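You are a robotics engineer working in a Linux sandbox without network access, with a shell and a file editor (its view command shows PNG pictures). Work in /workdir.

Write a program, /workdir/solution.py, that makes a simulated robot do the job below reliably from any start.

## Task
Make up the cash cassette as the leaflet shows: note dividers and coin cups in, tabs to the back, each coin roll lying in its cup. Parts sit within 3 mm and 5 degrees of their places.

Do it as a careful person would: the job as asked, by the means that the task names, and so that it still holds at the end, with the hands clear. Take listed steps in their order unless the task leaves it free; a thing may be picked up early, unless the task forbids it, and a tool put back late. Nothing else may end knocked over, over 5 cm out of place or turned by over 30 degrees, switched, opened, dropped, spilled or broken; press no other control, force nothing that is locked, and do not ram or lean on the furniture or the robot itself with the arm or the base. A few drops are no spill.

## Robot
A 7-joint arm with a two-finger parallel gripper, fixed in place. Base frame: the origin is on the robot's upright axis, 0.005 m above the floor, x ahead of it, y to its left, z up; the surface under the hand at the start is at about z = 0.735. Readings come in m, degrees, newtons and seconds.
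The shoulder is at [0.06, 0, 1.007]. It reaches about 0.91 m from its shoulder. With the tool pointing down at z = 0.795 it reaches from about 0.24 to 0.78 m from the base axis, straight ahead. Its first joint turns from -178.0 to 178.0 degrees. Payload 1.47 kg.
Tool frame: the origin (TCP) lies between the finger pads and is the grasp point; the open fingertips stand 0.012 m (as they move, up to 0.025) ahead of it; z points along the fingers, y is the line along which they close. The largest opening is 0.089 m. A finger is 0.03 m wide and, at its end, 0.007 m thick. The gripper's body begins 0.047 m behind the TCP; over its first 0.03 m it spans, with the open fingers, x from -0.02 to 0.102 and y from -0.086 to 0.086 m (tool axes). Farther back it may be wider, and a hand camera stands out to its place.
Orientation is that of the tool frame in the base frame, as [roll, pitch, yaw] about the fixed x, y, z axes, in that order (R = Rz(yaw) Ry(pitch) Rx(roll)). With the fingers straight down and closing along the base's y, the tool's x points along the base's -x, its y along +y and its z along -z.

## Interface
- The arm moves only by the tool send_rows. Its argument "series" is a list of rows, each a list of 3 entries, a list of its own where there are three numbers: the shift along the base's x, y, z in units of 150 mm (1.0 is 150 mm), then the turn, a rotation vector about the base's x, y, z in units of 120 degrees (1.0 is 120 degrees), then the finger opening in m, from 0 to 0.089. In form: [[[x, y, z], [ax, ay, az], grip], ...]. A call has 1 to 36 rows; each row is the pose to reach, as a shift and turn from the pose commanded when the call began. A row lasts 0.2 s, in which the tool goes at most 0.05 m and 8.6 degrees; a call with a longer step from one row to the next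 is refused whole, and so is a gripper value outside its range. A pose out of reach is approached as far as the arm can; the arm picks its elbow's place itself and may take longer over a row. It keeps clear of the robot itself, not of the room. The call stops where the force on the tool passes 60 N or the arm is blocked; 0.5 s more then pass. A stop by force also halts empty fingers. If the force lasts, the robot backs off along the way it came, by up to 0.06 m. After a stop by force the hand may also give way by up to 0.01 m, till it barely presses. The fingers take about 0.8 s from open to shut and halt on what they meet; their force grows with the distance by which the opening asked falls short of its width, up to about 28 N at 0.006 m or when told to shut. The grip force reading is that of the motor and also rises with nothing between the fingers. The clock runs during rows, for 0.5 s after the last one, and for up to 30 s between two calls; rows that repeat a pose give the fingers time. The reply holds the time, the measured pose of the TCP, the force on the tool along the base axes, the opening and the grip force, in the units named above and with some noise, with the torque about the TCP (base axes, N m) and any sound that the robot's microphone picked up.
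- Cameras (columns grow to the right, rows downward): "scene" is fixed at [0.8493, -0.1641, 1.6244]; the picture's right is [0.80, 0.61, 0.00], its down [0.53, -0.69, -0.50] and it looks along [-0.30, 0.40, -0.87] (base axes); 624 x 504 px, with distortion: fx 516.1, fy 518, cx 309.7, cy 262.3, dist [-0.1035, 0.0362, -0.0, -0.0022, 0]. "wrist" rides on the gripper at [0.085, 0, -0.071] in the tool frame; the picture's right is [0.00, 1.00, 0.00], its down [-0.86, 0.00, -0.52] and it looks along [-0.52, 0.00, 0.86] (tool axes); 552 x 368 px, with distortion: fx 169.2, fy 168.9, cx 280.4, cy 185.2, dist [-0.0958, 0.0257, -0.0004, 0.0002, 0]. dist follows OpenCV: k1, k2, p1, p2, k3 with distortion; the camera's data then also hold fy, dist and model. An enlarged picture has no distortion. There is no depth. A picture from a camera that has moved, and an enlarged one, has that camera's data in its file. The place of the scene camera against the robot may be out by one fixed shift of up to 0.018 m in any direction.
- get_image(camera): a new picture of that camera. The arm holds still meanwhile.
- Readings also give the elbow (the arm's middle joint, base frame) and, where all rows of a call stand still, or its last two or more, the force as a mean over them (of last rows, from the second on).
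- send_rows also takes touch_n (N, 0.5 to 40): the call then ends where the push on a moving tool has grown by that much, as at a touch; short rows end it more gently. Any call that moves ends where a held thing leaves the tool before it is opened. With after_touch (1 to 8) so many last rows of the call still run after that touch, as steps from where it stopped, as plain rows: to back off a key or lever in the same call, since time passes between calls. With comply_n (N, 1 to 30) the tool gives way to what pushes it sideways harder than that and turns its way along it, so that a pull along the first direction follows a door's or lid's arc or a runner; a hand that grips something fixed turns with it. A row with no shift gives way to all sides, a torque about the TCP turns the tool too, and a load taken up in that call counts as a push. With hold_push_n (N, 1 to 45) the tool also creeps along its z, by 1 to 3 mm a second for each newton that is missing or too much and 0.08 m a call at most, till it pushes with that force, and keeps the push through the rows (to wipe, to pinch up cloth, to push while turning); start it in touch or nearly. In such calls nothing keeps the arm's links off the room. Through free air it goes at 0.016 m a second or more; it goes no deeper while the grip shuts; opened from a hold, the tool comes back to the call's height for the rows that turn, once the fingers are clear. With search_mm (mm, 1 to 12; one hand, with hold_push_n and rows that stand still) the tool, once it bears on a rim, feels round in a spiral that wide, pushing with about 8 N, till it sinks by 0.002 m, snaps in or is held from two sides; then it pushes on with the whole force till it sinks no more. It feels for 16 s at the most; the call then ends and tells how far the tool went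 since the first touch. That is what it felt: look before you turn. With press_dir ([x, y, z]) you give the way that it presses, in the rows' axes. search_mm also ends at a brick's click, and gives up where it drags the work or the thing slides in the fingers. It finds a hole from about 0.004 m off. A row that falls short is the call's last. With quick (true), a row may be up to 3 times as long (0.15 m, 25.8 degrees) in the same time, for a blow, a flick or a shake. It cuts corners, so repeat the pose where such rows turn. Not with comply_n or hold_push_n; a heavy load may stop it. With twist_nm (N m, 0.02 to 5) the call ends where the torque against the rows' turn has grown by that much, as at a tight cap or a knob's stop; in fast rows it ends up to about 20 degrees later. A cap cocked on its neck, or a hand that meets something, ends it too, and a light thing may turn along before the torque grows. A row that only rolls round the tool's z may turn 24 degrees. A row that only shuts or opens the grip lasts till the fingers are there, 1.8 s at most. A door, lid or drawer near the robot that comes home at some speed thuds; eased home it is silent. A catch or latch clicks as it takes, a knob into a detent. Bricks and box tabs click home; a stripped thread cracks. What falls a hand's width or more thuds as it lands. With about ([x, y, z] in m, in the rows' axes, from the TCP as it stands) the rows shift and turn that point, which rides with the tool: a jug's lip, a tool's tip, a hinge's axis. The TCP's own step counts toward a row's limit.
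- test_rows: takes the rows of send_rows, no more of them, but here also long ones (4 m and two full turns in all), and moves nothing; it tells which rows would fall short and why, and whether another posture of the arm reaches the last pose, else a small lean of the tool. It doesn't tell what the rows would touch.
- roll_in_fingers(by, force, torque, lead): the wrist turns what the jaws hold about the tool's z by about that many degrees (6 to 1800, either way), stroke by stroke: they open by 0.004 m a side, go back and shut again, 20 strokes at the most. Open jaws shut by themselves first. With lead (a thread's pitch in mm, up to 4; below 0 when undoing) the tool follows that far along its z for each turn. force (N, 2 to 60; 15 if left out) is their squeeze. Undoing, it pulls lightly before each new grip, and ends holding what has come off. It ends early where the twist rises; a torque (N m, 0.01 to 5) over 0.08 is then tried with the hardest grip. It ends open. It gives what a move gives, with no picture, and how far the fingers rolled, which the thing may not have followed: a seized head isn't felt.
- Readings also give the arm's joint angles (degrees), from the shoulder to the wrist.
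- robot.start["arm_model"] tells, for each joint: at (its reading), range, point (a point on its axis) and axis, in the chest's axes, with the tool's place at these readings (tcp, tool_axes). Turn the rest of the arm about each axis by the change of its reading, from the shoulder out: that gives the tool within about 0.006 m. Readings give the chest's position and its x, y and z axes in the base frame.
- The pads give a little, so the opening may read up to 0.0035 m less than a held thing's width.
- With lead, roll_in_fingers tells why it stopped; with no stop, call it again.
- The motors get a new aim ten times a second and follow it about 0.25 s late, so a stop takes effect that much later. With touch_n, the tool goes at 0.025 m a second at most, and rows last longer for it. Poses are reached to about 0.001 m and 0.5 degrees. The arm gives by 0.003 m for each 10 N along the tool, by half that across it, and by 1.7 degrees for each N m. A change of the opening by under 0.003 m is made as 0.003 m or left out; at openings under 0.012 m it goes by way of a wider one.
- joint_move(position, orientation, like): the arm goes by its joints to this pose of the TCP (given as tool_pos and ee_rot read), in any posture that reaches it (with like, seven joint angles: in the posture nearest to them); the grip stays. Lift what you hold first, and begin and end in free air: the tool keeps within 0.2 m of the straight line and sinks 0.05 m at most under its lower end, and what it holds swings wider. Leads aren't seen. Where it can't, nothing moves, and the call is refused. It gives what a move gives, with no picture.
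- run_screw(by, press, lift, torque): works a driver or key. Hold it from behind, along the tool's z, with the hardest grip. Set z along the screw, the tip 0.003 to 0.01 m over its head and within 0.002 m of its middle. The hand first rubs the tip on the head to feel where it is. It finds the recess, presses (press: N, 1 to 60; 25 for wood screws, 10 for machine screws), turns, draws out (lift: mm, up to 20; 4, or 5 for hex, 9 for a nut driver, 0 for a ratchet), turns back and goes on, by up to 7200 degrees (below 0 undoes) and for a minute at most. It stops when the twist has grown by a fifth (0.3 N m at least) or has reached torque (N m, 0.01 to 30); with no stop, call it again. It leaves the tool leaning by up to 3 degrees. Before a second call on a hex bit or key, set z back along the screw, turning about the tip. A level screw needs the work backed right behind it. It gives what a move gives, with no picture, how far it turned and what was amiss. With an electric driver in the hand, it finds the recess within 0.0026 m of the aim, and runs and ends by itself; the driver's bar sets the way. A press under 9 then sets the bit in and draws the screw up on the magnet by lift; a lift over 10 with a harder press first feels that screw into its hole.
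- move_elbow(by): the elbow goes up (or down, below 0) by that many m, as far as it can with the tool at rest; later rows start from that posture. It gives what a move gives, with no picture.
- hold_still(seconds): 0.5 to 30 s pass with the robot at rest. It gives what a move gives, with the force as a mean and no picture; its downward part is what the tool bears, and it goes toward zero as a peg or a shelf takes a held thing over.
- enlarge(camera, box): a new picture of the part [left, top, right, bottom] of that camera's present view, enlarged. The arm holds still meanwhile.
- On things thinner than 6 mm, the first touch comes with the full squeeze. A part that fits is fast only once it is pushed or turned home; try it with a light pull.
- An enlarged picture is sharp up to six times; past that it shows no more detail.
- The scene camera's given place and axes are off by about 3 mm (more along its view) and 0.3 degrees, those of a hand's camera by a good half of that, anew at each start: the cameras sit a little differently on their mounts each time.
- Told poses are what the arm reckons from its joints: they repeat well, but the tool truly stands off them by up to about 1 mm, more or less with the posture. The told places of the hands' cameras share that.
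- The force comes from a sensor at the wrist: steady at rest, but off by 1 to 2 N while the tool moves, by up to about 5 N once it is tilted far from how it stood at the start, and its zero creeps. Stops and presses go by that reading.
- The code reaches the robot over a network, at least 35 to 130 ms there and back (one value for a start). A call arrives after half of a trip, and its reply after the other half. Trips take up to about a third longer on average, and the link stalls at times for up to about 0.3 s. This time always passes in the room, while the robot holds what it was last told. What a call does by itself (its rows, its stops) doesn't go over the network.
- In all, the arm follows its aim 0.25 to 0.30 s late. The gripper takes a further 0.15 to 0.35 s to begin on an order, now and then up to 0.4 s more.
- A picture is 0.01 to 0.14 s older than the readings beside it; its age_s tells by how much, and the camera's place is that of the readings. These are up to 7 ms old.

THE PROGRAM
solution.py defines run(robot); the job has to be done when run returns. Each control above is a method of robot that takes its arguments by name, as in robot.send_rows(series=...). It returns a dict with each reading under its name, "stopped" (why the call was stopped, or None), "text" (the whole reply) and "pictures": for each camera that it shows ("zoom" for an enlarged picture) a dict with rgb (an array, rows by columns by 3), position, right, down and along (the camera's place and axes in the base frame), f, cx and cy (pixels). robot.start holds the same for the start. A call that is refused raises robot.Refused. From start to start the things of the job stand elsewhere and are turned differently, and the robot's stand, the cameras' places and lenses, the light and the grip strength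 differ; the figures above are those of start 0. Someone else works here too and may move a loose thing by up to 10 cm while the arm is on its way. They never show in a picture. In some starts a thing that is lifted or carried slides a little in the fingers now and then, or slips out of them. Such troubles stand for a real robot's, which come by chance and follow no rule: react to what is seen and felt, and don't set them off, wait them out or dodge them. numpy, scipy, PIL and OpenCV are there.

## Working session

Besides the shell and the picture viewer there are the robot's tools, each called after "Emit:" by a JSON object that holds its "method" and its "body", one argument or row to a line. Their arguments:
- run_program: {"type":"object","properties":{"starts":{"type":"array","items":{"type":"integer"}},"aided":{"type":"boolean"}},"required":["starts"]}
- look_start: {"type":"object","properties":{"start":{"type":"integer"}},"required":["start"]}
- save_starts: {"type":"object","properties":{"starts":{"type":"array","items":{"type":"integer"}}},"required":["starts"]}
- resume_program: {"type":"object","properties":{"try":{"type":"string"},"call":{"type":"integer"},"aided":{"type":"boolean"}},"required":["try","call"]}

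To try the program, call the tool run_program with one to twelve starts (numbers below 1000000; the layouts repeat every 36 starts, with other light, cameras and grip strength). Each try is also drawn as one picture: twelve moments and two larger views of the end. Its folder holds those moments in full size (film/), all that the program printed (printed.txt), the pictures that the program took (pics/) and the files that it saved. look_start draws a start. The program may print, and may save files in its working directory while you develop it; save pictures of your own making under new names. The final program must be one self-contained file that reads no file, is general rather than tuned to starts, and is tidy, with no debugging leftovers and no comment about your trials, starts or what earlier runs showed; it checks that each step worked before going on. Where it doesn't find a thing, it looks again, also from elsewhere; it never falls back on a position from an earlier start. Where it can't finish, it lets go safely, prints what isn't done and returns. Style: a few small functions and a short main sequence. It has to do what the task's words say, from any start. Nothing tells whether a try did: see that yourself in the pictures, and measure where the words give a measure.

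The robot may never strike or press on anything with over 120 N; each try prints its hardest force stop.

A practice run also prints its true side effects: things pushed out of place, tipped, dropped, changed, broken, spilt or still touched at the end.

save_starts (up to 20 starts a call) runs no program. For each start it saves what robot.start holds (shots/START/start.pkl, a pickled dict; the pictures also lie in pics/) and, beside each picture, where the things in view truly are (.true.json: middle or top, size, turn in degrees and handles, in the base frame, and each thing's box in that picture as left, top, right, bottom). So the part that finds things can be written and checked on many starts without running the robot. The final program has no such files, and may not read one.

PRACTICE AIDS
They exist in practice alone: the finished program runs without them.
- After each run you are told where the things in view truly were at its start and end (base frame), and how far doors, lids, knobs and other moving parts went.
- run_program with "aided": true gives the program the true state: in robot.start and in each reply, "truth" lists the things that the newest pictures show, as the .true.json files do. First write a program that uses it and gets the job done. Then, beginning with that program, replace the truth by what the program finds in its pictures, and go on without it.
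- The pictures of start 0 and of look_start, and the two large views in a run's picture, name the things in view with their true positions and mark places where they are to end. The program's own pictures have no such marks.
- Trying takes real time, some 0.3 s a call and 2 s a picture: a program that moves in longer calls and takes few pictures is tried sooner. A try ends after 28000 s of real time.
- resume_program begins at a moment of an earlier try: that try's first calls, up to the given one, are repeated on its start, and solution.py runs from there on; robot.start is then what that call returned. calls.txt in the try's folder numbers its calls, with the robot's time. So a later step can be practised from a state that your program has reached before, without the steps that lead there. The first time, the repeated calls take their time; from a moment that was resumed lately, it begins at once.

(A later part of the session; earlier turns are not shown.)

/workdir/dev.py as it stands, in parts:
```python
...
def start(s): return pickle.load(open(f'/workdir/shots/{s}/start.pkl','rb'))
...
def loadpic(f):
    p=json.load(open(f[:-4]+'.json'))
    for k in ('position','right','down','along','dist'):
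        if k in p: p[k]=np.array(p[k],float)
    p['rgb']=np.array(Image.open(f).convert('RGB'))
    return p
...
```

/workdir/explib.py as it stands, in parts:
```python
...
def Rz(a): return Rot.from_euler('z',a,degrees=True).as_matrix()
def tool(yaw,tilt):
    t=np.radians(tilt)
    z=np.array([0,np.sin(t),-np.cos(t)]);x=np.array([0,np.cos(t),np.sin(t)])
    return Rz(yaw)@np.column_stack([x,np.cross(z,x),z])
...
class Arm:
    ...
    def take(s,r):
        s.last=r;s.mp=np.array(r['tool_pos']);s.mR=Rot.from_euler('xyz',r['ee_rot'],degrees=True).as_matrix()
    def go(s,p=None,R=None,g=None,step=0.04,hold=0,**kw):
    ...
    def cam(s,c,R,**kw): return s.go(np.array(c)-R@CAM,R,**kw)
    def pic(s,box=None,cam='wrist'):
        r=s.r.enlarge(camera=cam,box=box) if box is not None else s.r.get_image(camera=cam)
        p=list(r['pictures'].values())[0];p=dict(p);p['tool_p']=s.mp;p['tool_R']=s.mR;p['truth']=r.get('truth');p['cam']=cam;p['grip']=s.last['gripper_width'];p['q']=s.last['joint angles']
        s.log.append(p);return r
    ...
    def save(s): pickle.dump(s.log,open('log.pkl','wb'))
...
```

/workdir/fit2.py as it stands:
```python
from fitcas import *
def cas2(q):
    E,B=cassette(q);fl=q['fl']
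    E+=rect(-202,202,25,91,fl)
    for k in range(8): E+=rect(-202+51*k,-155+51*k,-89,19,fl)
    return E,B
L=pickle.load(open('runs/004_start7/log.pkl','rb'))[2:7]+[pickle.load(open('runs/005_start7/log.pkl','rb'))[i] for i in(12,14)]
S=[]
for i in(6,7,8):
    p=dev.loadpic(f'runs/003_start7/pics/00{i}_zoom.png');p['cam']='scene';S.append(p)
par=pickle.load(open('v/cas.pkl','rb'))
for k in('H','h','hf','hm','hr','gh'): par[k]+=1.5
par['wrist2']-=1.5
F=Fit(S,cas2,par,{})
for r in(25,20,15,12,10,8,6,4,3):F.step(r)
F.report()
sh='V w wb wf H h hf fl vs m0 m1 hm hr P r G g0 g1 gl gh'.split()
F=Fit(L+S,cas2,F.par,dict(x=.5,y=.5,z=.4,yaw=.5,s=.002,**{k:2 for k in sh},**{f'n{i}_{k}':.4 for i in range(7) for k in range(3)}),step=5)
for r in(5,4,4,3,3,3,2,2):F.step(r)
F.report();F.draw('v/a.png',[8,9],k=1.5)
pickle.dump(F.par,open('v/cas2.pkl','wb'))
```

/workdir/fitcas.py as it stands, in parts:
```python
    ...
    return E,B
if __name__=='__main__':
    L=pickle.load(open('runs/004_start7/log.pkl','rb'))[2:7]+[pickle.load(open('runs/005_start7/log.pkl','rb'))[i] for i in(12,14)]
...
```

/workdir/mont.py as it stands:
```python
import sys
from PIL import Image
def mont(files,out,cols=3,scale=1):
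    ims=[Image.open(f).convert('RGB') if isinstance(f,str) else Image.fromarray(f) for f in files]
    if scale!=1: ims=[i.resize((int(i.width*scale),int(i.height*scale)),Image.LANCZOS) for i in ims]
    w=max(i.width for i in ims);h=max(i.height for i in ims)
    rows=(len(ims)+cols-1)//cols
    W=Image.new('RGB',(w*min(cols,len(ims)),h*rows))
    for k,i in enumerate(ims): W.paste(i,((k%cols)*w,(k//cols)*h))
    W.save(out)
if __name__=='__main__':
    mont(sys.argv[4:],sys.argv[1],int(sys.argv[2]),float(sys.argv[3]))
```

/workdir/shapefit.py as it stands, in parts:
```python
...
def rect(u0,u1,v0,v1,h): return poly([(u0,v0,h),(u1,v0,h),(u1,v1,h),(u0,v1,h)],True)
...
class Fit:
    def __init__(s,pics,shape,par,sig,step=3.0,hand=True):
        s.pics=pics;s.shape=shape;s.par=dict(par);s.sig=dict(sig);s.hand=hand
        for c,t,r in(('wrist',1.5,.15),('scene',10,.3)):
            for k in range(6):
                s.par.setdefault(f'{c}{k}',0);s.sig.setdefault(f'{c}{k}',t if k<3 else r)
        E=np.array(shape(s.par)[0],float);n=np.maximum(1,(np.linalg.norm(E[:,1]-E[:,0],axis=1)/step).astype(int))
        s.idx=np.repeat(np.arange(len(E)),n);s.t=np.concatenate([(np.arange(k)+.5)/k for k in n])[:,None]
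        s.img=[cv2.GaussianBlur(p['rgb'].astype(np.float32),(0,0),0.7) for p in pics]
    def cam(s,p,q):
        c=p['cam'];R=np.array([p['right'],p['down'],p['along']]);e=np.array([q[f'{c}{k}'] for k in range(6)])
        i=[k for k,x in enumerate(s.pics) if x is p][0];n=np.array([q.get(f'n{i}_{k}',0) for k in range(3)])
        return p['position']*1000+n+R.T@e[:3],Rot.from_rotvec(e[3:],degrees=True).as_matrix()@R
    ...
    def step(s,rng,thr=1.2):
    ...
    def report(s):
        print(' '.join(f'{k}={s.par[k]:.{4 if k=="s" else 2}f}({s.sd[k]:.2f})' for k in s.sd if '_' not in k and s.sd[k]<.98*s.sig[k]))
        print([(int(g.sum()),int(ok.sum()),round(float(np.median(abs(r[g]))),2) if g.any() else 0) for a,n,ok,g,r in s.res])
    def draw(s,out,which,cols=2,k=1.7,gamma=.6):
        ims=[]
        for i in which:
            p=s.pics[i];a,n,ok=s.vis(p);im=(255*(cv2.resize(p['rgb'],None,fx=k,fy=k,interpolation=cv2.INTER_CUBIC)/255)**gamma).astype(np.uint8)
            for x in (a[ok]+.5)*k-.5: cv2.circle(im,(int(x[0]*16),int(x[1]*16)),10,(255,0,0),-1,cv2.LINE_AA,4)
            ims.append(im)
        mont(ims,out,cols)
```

View /workdir/v/a.png

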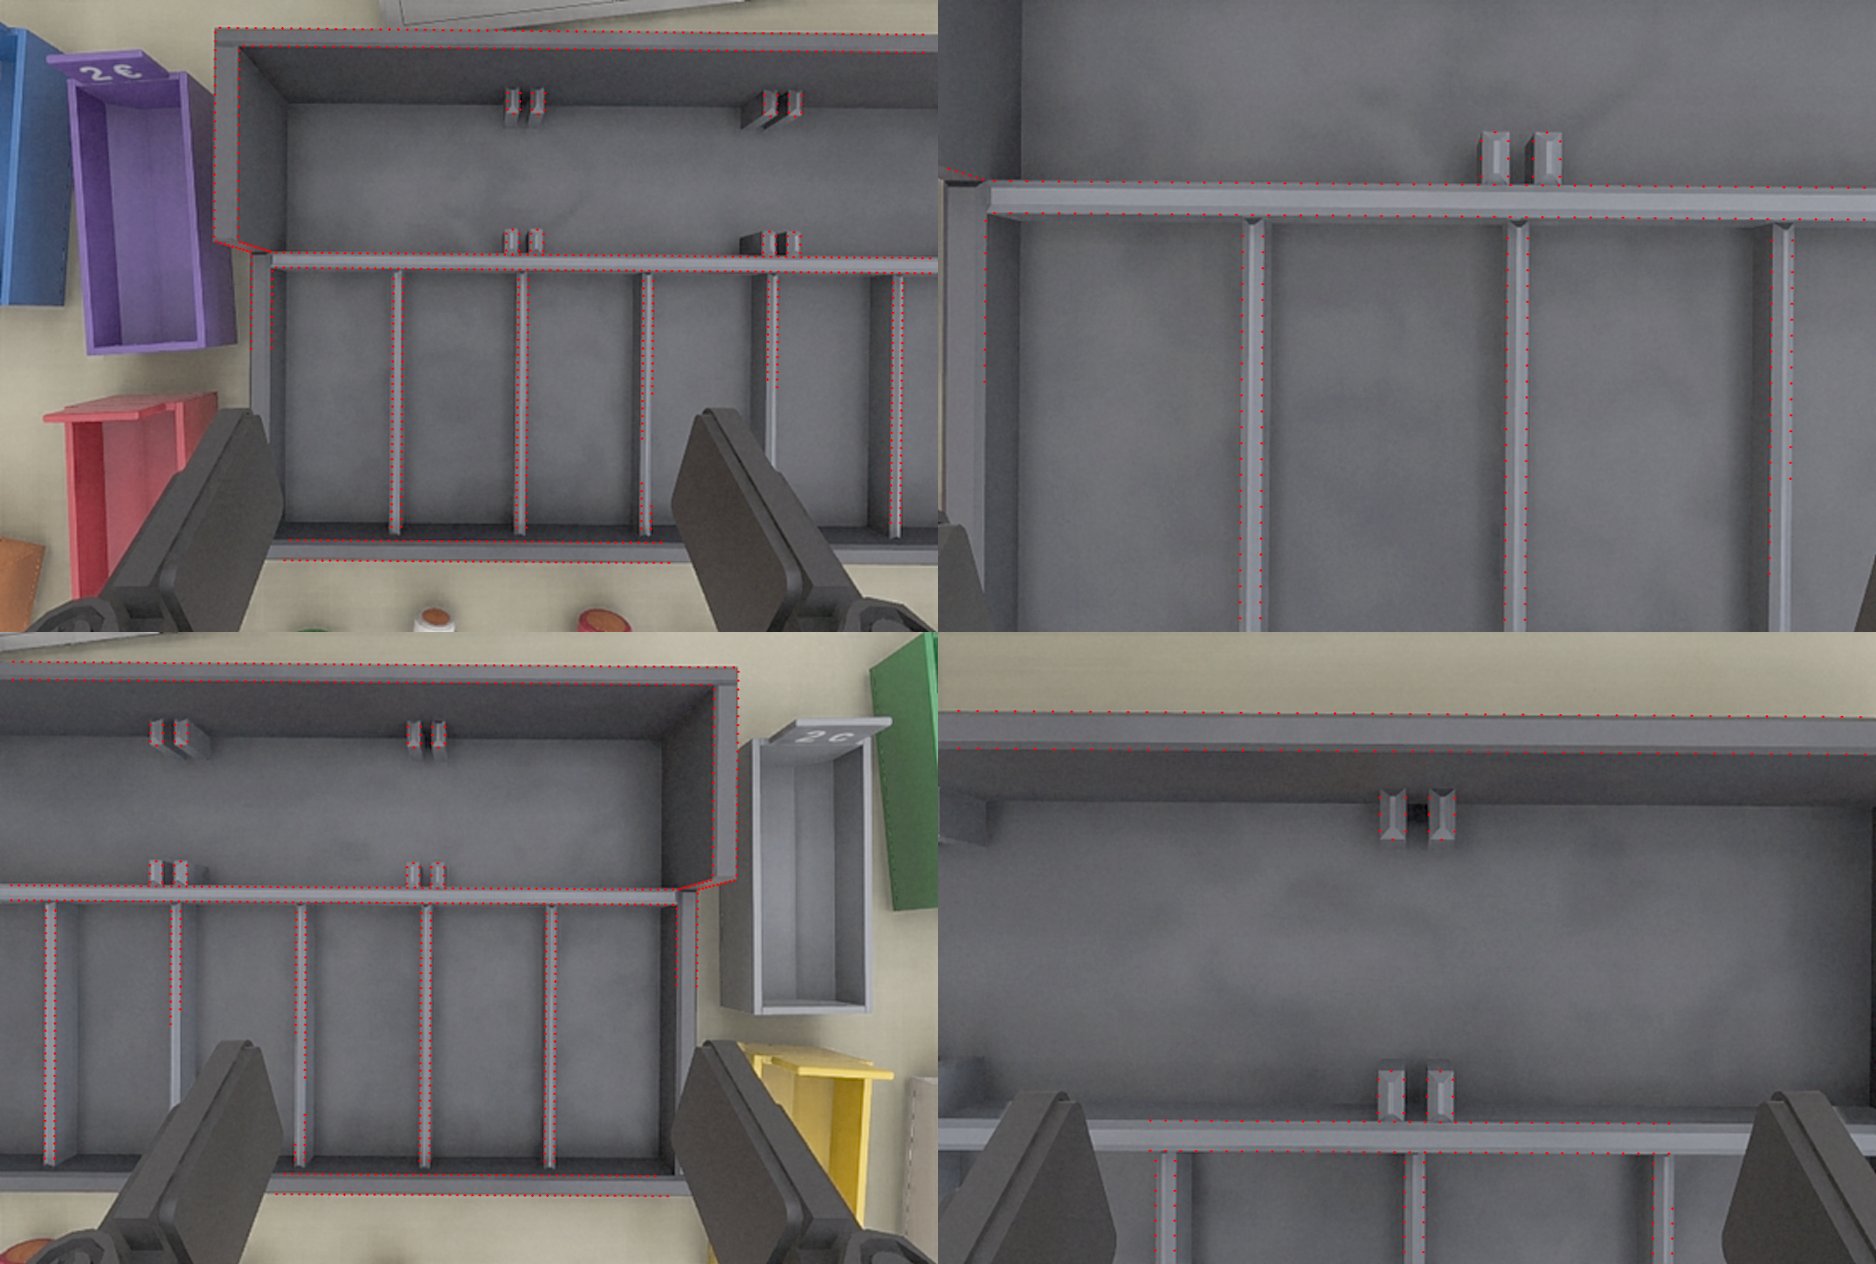

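```bash
cd /workdir && sed -i 's/        E=np.array(shape(s.par)\[0\],float);n=/        for k in s.sig: s.par.setdefault(k,0)\n        E=np.array(shape(s.par)[0],float);n=/' shapefit.py && python3 fit2.py
cat > fit3.py <<'EOF'
from shapefit import *
import dev
cal={k:v for k,v in pickle.load(open('v/cas2.pkl','rb')).items() if k[:5] in('wrist','scene')}
lock={k:(.2 if int(k[-1])<3 else .02) for k in cal}
A=pickle.load(open('runs/004_start7/log.pkl','rb'));B=pickle.load(open('runs/005_start7/log.pkl','rb'))
S={}
for i in(7,8,9,10,11):
    p=dev.loadpic(f'runs/003_start7/pics/{i:03d}_zoom.png');p['cam']='scene';S[i]=p
def cup(q):
    U,V,H,w,we,tw,t0,t1,T=[q[k] for k in 'U V H w we tw t0 t1 T'.split()]
    E=rect(-U,U,-V,V,H)+rect(-U+w,U-w,-V+we,V-we,H)+rect(-U,U,-V,V,q['c'])+rect(-tw,tw,t0,t1,T)
    Bx=[(-U,U,-V,V,0,2.5),(-U,U,-V,-V+we,0,H),(-U,U,V-we,V,0,H),(-tw,tw,t0,t1,H-1,T)]
    for s in(-1,1):
        E+=[((s*U,v,1),(s*U,v,H)) for v in(-V,V)]+[((s*tw,v,H),(s*tw,v,T)) for v in(t0,t1)]
        E+=[((s*q['f0'],-V+we,q['z0']),(s*q['f0'],V-we,q['z0'])),((s*(U-w),-V+we,q['z1']),(s*(U-w),V-we,q['z1']))]
        Bx+=[(s*U,s*(U-w),-V,V,0,H)]
    return E,Bx
sh=dict(U=23,V=53.5,H=30,w=2.5,we=2.5,tw=18,t0=50.5,t1=53.5,T=47.5,c=1,f0=6,z0=3,z1=9)
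if __name__=='__main__':
  for name,pics,xy in(('white',[A[8],A[10],A[12],B[7],B[9],B[12],S[9],S[10]],(715,188,-36)),('yellow',[A[2],A[5],B[12],S[8],S[10]],(649,251,-36)),('purple',[A[2],A[3],S[7],S[11]],(277,665,-29))):
    n={f'n{i}_{k}':.4 for i in range(len(pics)) for k in range(3)}
    F=Fit(pics,cup,dict(x=xy[0],y=xy[1],z=747.3,yaw=xy[2],s=1.0705,**sh,**cal),dict(x=1,y=1,z=.3,yaw=1,**lock,**n),step=2)
    for r in(6,5,4,3):F.step(r)
    F.sig.update({k:2 for k in sh})
    for r in(6,5,4,4,3,3,2,2):F.step(r)
    print(name);F.report()
    if name=='white':F.draw('v/a.png',[0,2,3,6],k=1.4,gamma=1)
EOF
python3 fit3.py
```

```text
scene0=6.38(0.31) scene1=-1.04(0.41) scene2=5.99(0.20) scene3=0.24(0.02) scene4=0.35(0.02) scene5=0.07(0.01)
[(2308, 2378, 0.45), (1193, 1249, 0.51), (1014, 1057, 0.59)]
x=480.29(0.47) y=482.10(0.47) z=747.60(0.39) yaw=-33.17(0.05) s=1.0694(0.00) V=97.25(0.04) w=7.98(0.04) wb=6.07(0.03) wf=7.78(0.05) H=50.93(0.16) h=20.90(0.16) hf=19.24(0.15) fl=2.31(0.16) vs=25.15(0.09) m0=18.99(0.04) m1=25.01(0.05) hm=21.11(0.17) hr=14.57(0.16) P=51.02(0.01) r=2.00(0.01) G=102.05(0.06) g0=2.30(0.07) g1=7.44(0.07) gl=10.07(0.08) gh=19.85(0.21) wrist0=-0.12(0.50) wrist1=-0.19(0.51) wrist2=2.26(0.47) wrist3=0.23(0.03) wrist4=-0.18(0.02) wrist5=0.10(0.05) scene0=5.28(1.12) scene1=2.89(0.74) scene2=6.78(1.07) scene3=0.11(0.03) scene4=0.31(0.05) scene5=0.12(0.04)
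[(1289, 1306, 0.14), (712, 732, 0.17), (246, 258, 0.14), (733, 740, 0.18), (205, 210, 0.13), (118, 133, 0.15), (426, 440, 0.29), (1304, 1409, 0.3), (681, 739, 0.25), (573, 625, 0.25)]
white
x=715.74(0.20) y=187.70(0.21) z=747.23(0.29) yaw=-35.92(0.02) wrist0=-0.40(0.17) wrist1=-0.03(0.17) wrist2=2.17(0.18) wrist3=0.23(0.02) wrist4=-0.18(0.02) wrist5=0.10(0.02) scene0=5.32(0.19) scene1=3.03(0.19) scene3=0.13(0.02) scene4=0.30(0.02) scene5=0.11(0.02) U=22.80(0.02) V=53.58(0.07) H=27.87(0.37) w=2.79(0.02) we=2.70(0.06) tw=17.76(0.08) t0=50.79(0.08) t1=53.60(0.09) T=45.42(0.39) c=-0.08(0.41) f0=6.83(0.06) z0=3.67(0.40) z1=10.18(0.38)
[(442, 455, 0.18), (211, 227, 0.2), (168, 174, 0.15), (470, 521, 0.37), (281, 301, 0.17), (159, 167, 0.39), (564, 598, 0.29), (569, 598, 0.3)]
yellow
x=649.51(0.27) y=251.64(0.28) z=747.17(0.29) yaw=-36.00(0.03) wrist0=-0.11(0.19) wrist1=-0.21(0.19) wrist2=2.18(0.19) wrist3=0.22(0.02) wrist4=-0.19(0.02) wrist5=0.10(0.02) scene0=5.22(0.19) scene1=2.94(0.19) scene3=0.12(0.02) scene4=0.32(0.02) scene5=0.13(0.02) U=22.82(0.03) V=53.33(0.08) H=27.25(0.41) w=2.81(0.03) we=2.98(0.11) tw=18.63(0.09) t0=50.53(0.10) t1=53.18(0.10) T=44.28(0.45) c=-1.16(0.44) f0=7.15(0.11) z0=3.71(0.45) z1=10.18(0.44)
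[(268, 269, 0.11), (109, 112, 0.13), (391, 426, 0.21), (191, 207, 0.21), (558, 596, 0.26)]
purple
x=277.98(0.34) y=664.76(0.41) z=747.19(0.29) yaw=-28.84(0.04) wrist0=-0.03(0.19) wrist1=-0.35(0.19) wrist2=2.19(0.19) wrist3=0.22(0.02) wrist4=-0.17(0.02) wrist5=0.10(0.02) scene0=5.06(0.19) scene1=2.93(0.19) scene3=0.12(0.01) scene4=0.35(0.02) scene5=0.14(0.02) U=21.41(0.03) V=53.60(0.09) H=28.30(0.47) w=-0.00(0.04) we=3.27(0.09) tw=18.28(0.16) t0=51.41(0.16) t1=51.87(0.22) T=47.36(0.52) c=-1.52(0.50) f0=7.86(0.06) z0=2.25(0.50)
[(262, 287, 0.16), (476, 527, 0.2), (397, 445, 0.2), (457, 498, 0.25)]
```

```bash
cd /workdir && cat explib.py > solution.py; cat >> solution.py <<'EOF'
def run(robot):
    a=Arm(robot);T={t['name']:t for t in robot.start['truth']}
    c=T['cash cassette'];yaw=-33.17;o=np.array([0.4803,0.4821,0.7473]);s=1.07
    W=lambda u,v,h:o+Rz(yaw)@np.array([u,v,h])
    R=tool(yaw,0)
    def probe(name,P,R,g,top):
        a.go(P+[0,0,0.13],R,g);a.go(P+[0,0,top+0.025+0.008])
        d=-0.045;n=45
        r=robot.send_rows(series=[[[0,0,-0.0012*k/0.15],[0,0,0],g] for k in range(1,37)],touch_n=2.5);a.take(r);a.p=a.mp
        r=robot.hold_still(seconds=0.5)
        print('PROBE',name,g,r['gripper_width'],round((r['tool_pos'][2]-o[2])*1000,1),r['contact_force'])
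        a.go(P+[0,0,0.13])
    try:
        a.cam(W(0,-0.2,0.4),tool(yaw,31))
        for name,u,v,top in(('table',0,-.125,0),('floor',-.0255,-.035,.005),('front',-.0255,-.093,.025),('rib',0,-.035,.02),('mid',-.051,.022,.025),('guide',0.003,.045,.025),('side',-.206,-.005,.026),('table',0,-.125,0)):
            probe(name,W(u*s,v*s,0),R,0,top)
        t=T['twenty cent coin cup'];C=np.array([*t['centre'][:2],o[2]]);Rc=tool(t['yaw'],0)
        for g in(0,0.016,0.020,0.024,0.028,0.044):
            probe('cup',C,Rc,g,0.03)
    finally: a.save()
    print('\n'*3000)
EOF
```

```text
(no output)
```

Emit:
{"method": "run_program", "body": {
  "starts": [7],
  "aided": true
}}

```text
start 7: the program ran to its end; ended at 112 s after 71 calls; force stops 0; side effects: none; picture: runs/006_start7/film.png
truly, at the start (base frame, m): cash cassette middle [0.48, 0.482, 0.777], turned -33.0 degrees; two euro coin cup middle [0.277, 0.665, 0.773], turned -29.0 degrees; two euro coin roll middle [0.362, 0.338, 0.761], turned -37.0 degrees; one euro coin cup middle [0.649, 0.251, 0.773], turned -36.0 degrees; one euro coin roll middle [0.49, 0.228, 0.76], turned -49.0 degrees; fifty cent coin cup middle [0.812, 0.358, 0.773], turned -27.0 degrees; fifty cent coin roll middle [0.2, 0.427, 0.76], turned -33.0 degrees; twenty cent coin cup middle [0.086, 0.548, 0.773], turned -45.0 degrees; twenty cent coin roll middle [0.444, 0.27, 0.759], turned -42.0 degrees; ten cent coin cup middle [0.227, 0.722, 0.773], turned -37.0 degrees; ten cent coin roll middle [0.537, 0.183, 0.758], turned -32.0 degrees; five cent coin cup middle [0.201, 0.552, 0.773], turned -31.0 degrees; five cent coin roll middle [0.318, 0.37, 0.759], turned -39.0 degrees; two cent coin cup middle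 [0.723, 0.361, 0.773], turned -32.0 degrees; two cent coin roll middle [0.397, 0.299, 0.757], turned -29.0 degrees; one cent coin cup middle [0.715, 0.188, 0.773], turned -36.0 degrees
truly, at the end (base frame, m): cash cassette middle [0.48, 0.482, 0.777], turned -33.0 degrees; two euro coin cup middle [0.277, 0.665, 0.773], turned -29.0 degrees; two euro coin roll middle [0.362, 0.338, 0.761], turned -37.0 degrees; one euro coin cup middle [0.649, 0.251, 0.773], turned -36.0 degrees; one euro coin roll middle [0.49, 0.228, 0.76], turned -49.0 degrees; fifty cent coin cup middle [0.812, 0.358, 0.773], turned -27.0 degrees; fifty cent coin roll middle [0.2, 0.427, 0.76], turned -33.0 degrees; twenty cent coin cup middle [0.087, 0.549, 0.773], turned -45.0 degrees; twenty cent coin roll middle [0.444, 0.27, 0.759], turned -42.0 degrees; ten cent coin cup middle [0.227, 0.722, 0.773], turned -37.0 degrees; ten cent coin roll middle [0.537, 0.183, 0.758], turned -32.0 degrees; five cent coin cup middle [0.201, 0.552, 0.773], turned -31.0 degrees; five cent coin roll middle [0.318, 0.37, 0.759], turned -39.0 degrees; two cent coin cup middle [0.723, 0.361, 0.773], turned -32.0 degrees; two cent coin roll middle [0.397, 0.299, 0.757], turned -29.0 degrees; one cent coin cup middle [0.715, 0.188, 0.773], turned -36.0 degrees
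```

```bash
cd /workdir; grep PROBE runs/006_start7/printed.txt
```

```text
PROBE table 0 0.0 23.9 [-0.3, 0.0, 0.3]
PROBE floor 0 0.0 30.3 [0.0, 0.0, 0.3]
PROBE front 0 0.0 51.7 [-0.2, -0.1, 0.2]
PROBE rib 0 0.0 45.1 [-0.1, 0.1, 0.3]
PROBE mid 0 0.0 51.7 [0.1, 0.1, 0.2]
PROBE guide 0 0.0 51.7 [-0.2, -0.2, 0.2]
PROBE side 0 0.0 51.7 [0.2, 0.2, -0.2]
PROBE table 0 0.0 23.9 [0.2, 0.0, 0.3]
PROBE cup 0 0.0 28.1 [0.0, 0.2, 0.4]
PROBE cup 0.016 0.016 49.2 [0.1, 0.0, 0.2]
PROBE cup 0.02 0.0198 49.1 [0.1, -0.2, 0.0]
PROBE cup 0.024 0.024 48.9 [-0.1, 0.0, 0.0]
PROBE cup 0.028 0.0282 56.2 [-0.3, 0.2, 0.0]
PROBE cup 0.044 0.0442 55.3 [-0.2, 0.0, 0.3]
```

```bash
cd /workdir && cat explib.py > solution.py; cat >> solution.py <<'EOF'
def run(robot):
    a=Arm(robot);T={t['name']:t for t in robot.start['truth']}
    c=T['cash cassette'];yaw=c['yaw'];o=np.array([*c['centre'][:2],c['foot_top_z'][0]])
    W=lambda u,v,h:o+Rz(yaw)@np.array([u,v,h])
    R=tool(yaw,31)
    try:
        a.cam(W(0,-0.2,0.42),R)
        r=robot.move_elbow(by=0.2);print(r['text']);a.take(r)
        a.pic();a.pic([80,0,480,266])
        a.cam(W(-0.3,-0.2,0.42),R);a.pic([80,0,480,266])
        a.cam(W(0.32,-0.2,0.42),R);a.pic([80,0,480,266])
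        a.cam(W(0.1,-0.15,0.2),R,g=0.04);a.pic([80,0,480,266]);a.pic([190,170,370,290])
        a.cam(W(0.0,-0.05,0.25),R,g=0.089);a.pic([80,0,480,266])
        a.cam(W(0.0,-0.1,0.25),tool(yaw+90,10));a.pic([80,0,480,266])
        a.cam(W(0.0,-0.1,0.25),tool(yaw,10))
        a.cam(W(0.0,-0.1,0.25),tool(yaw-90,10));a.pic([80,0,480,266])
    finally: a.save()
    print('\n'*3000)
EOF
```

```text
(no output)
```

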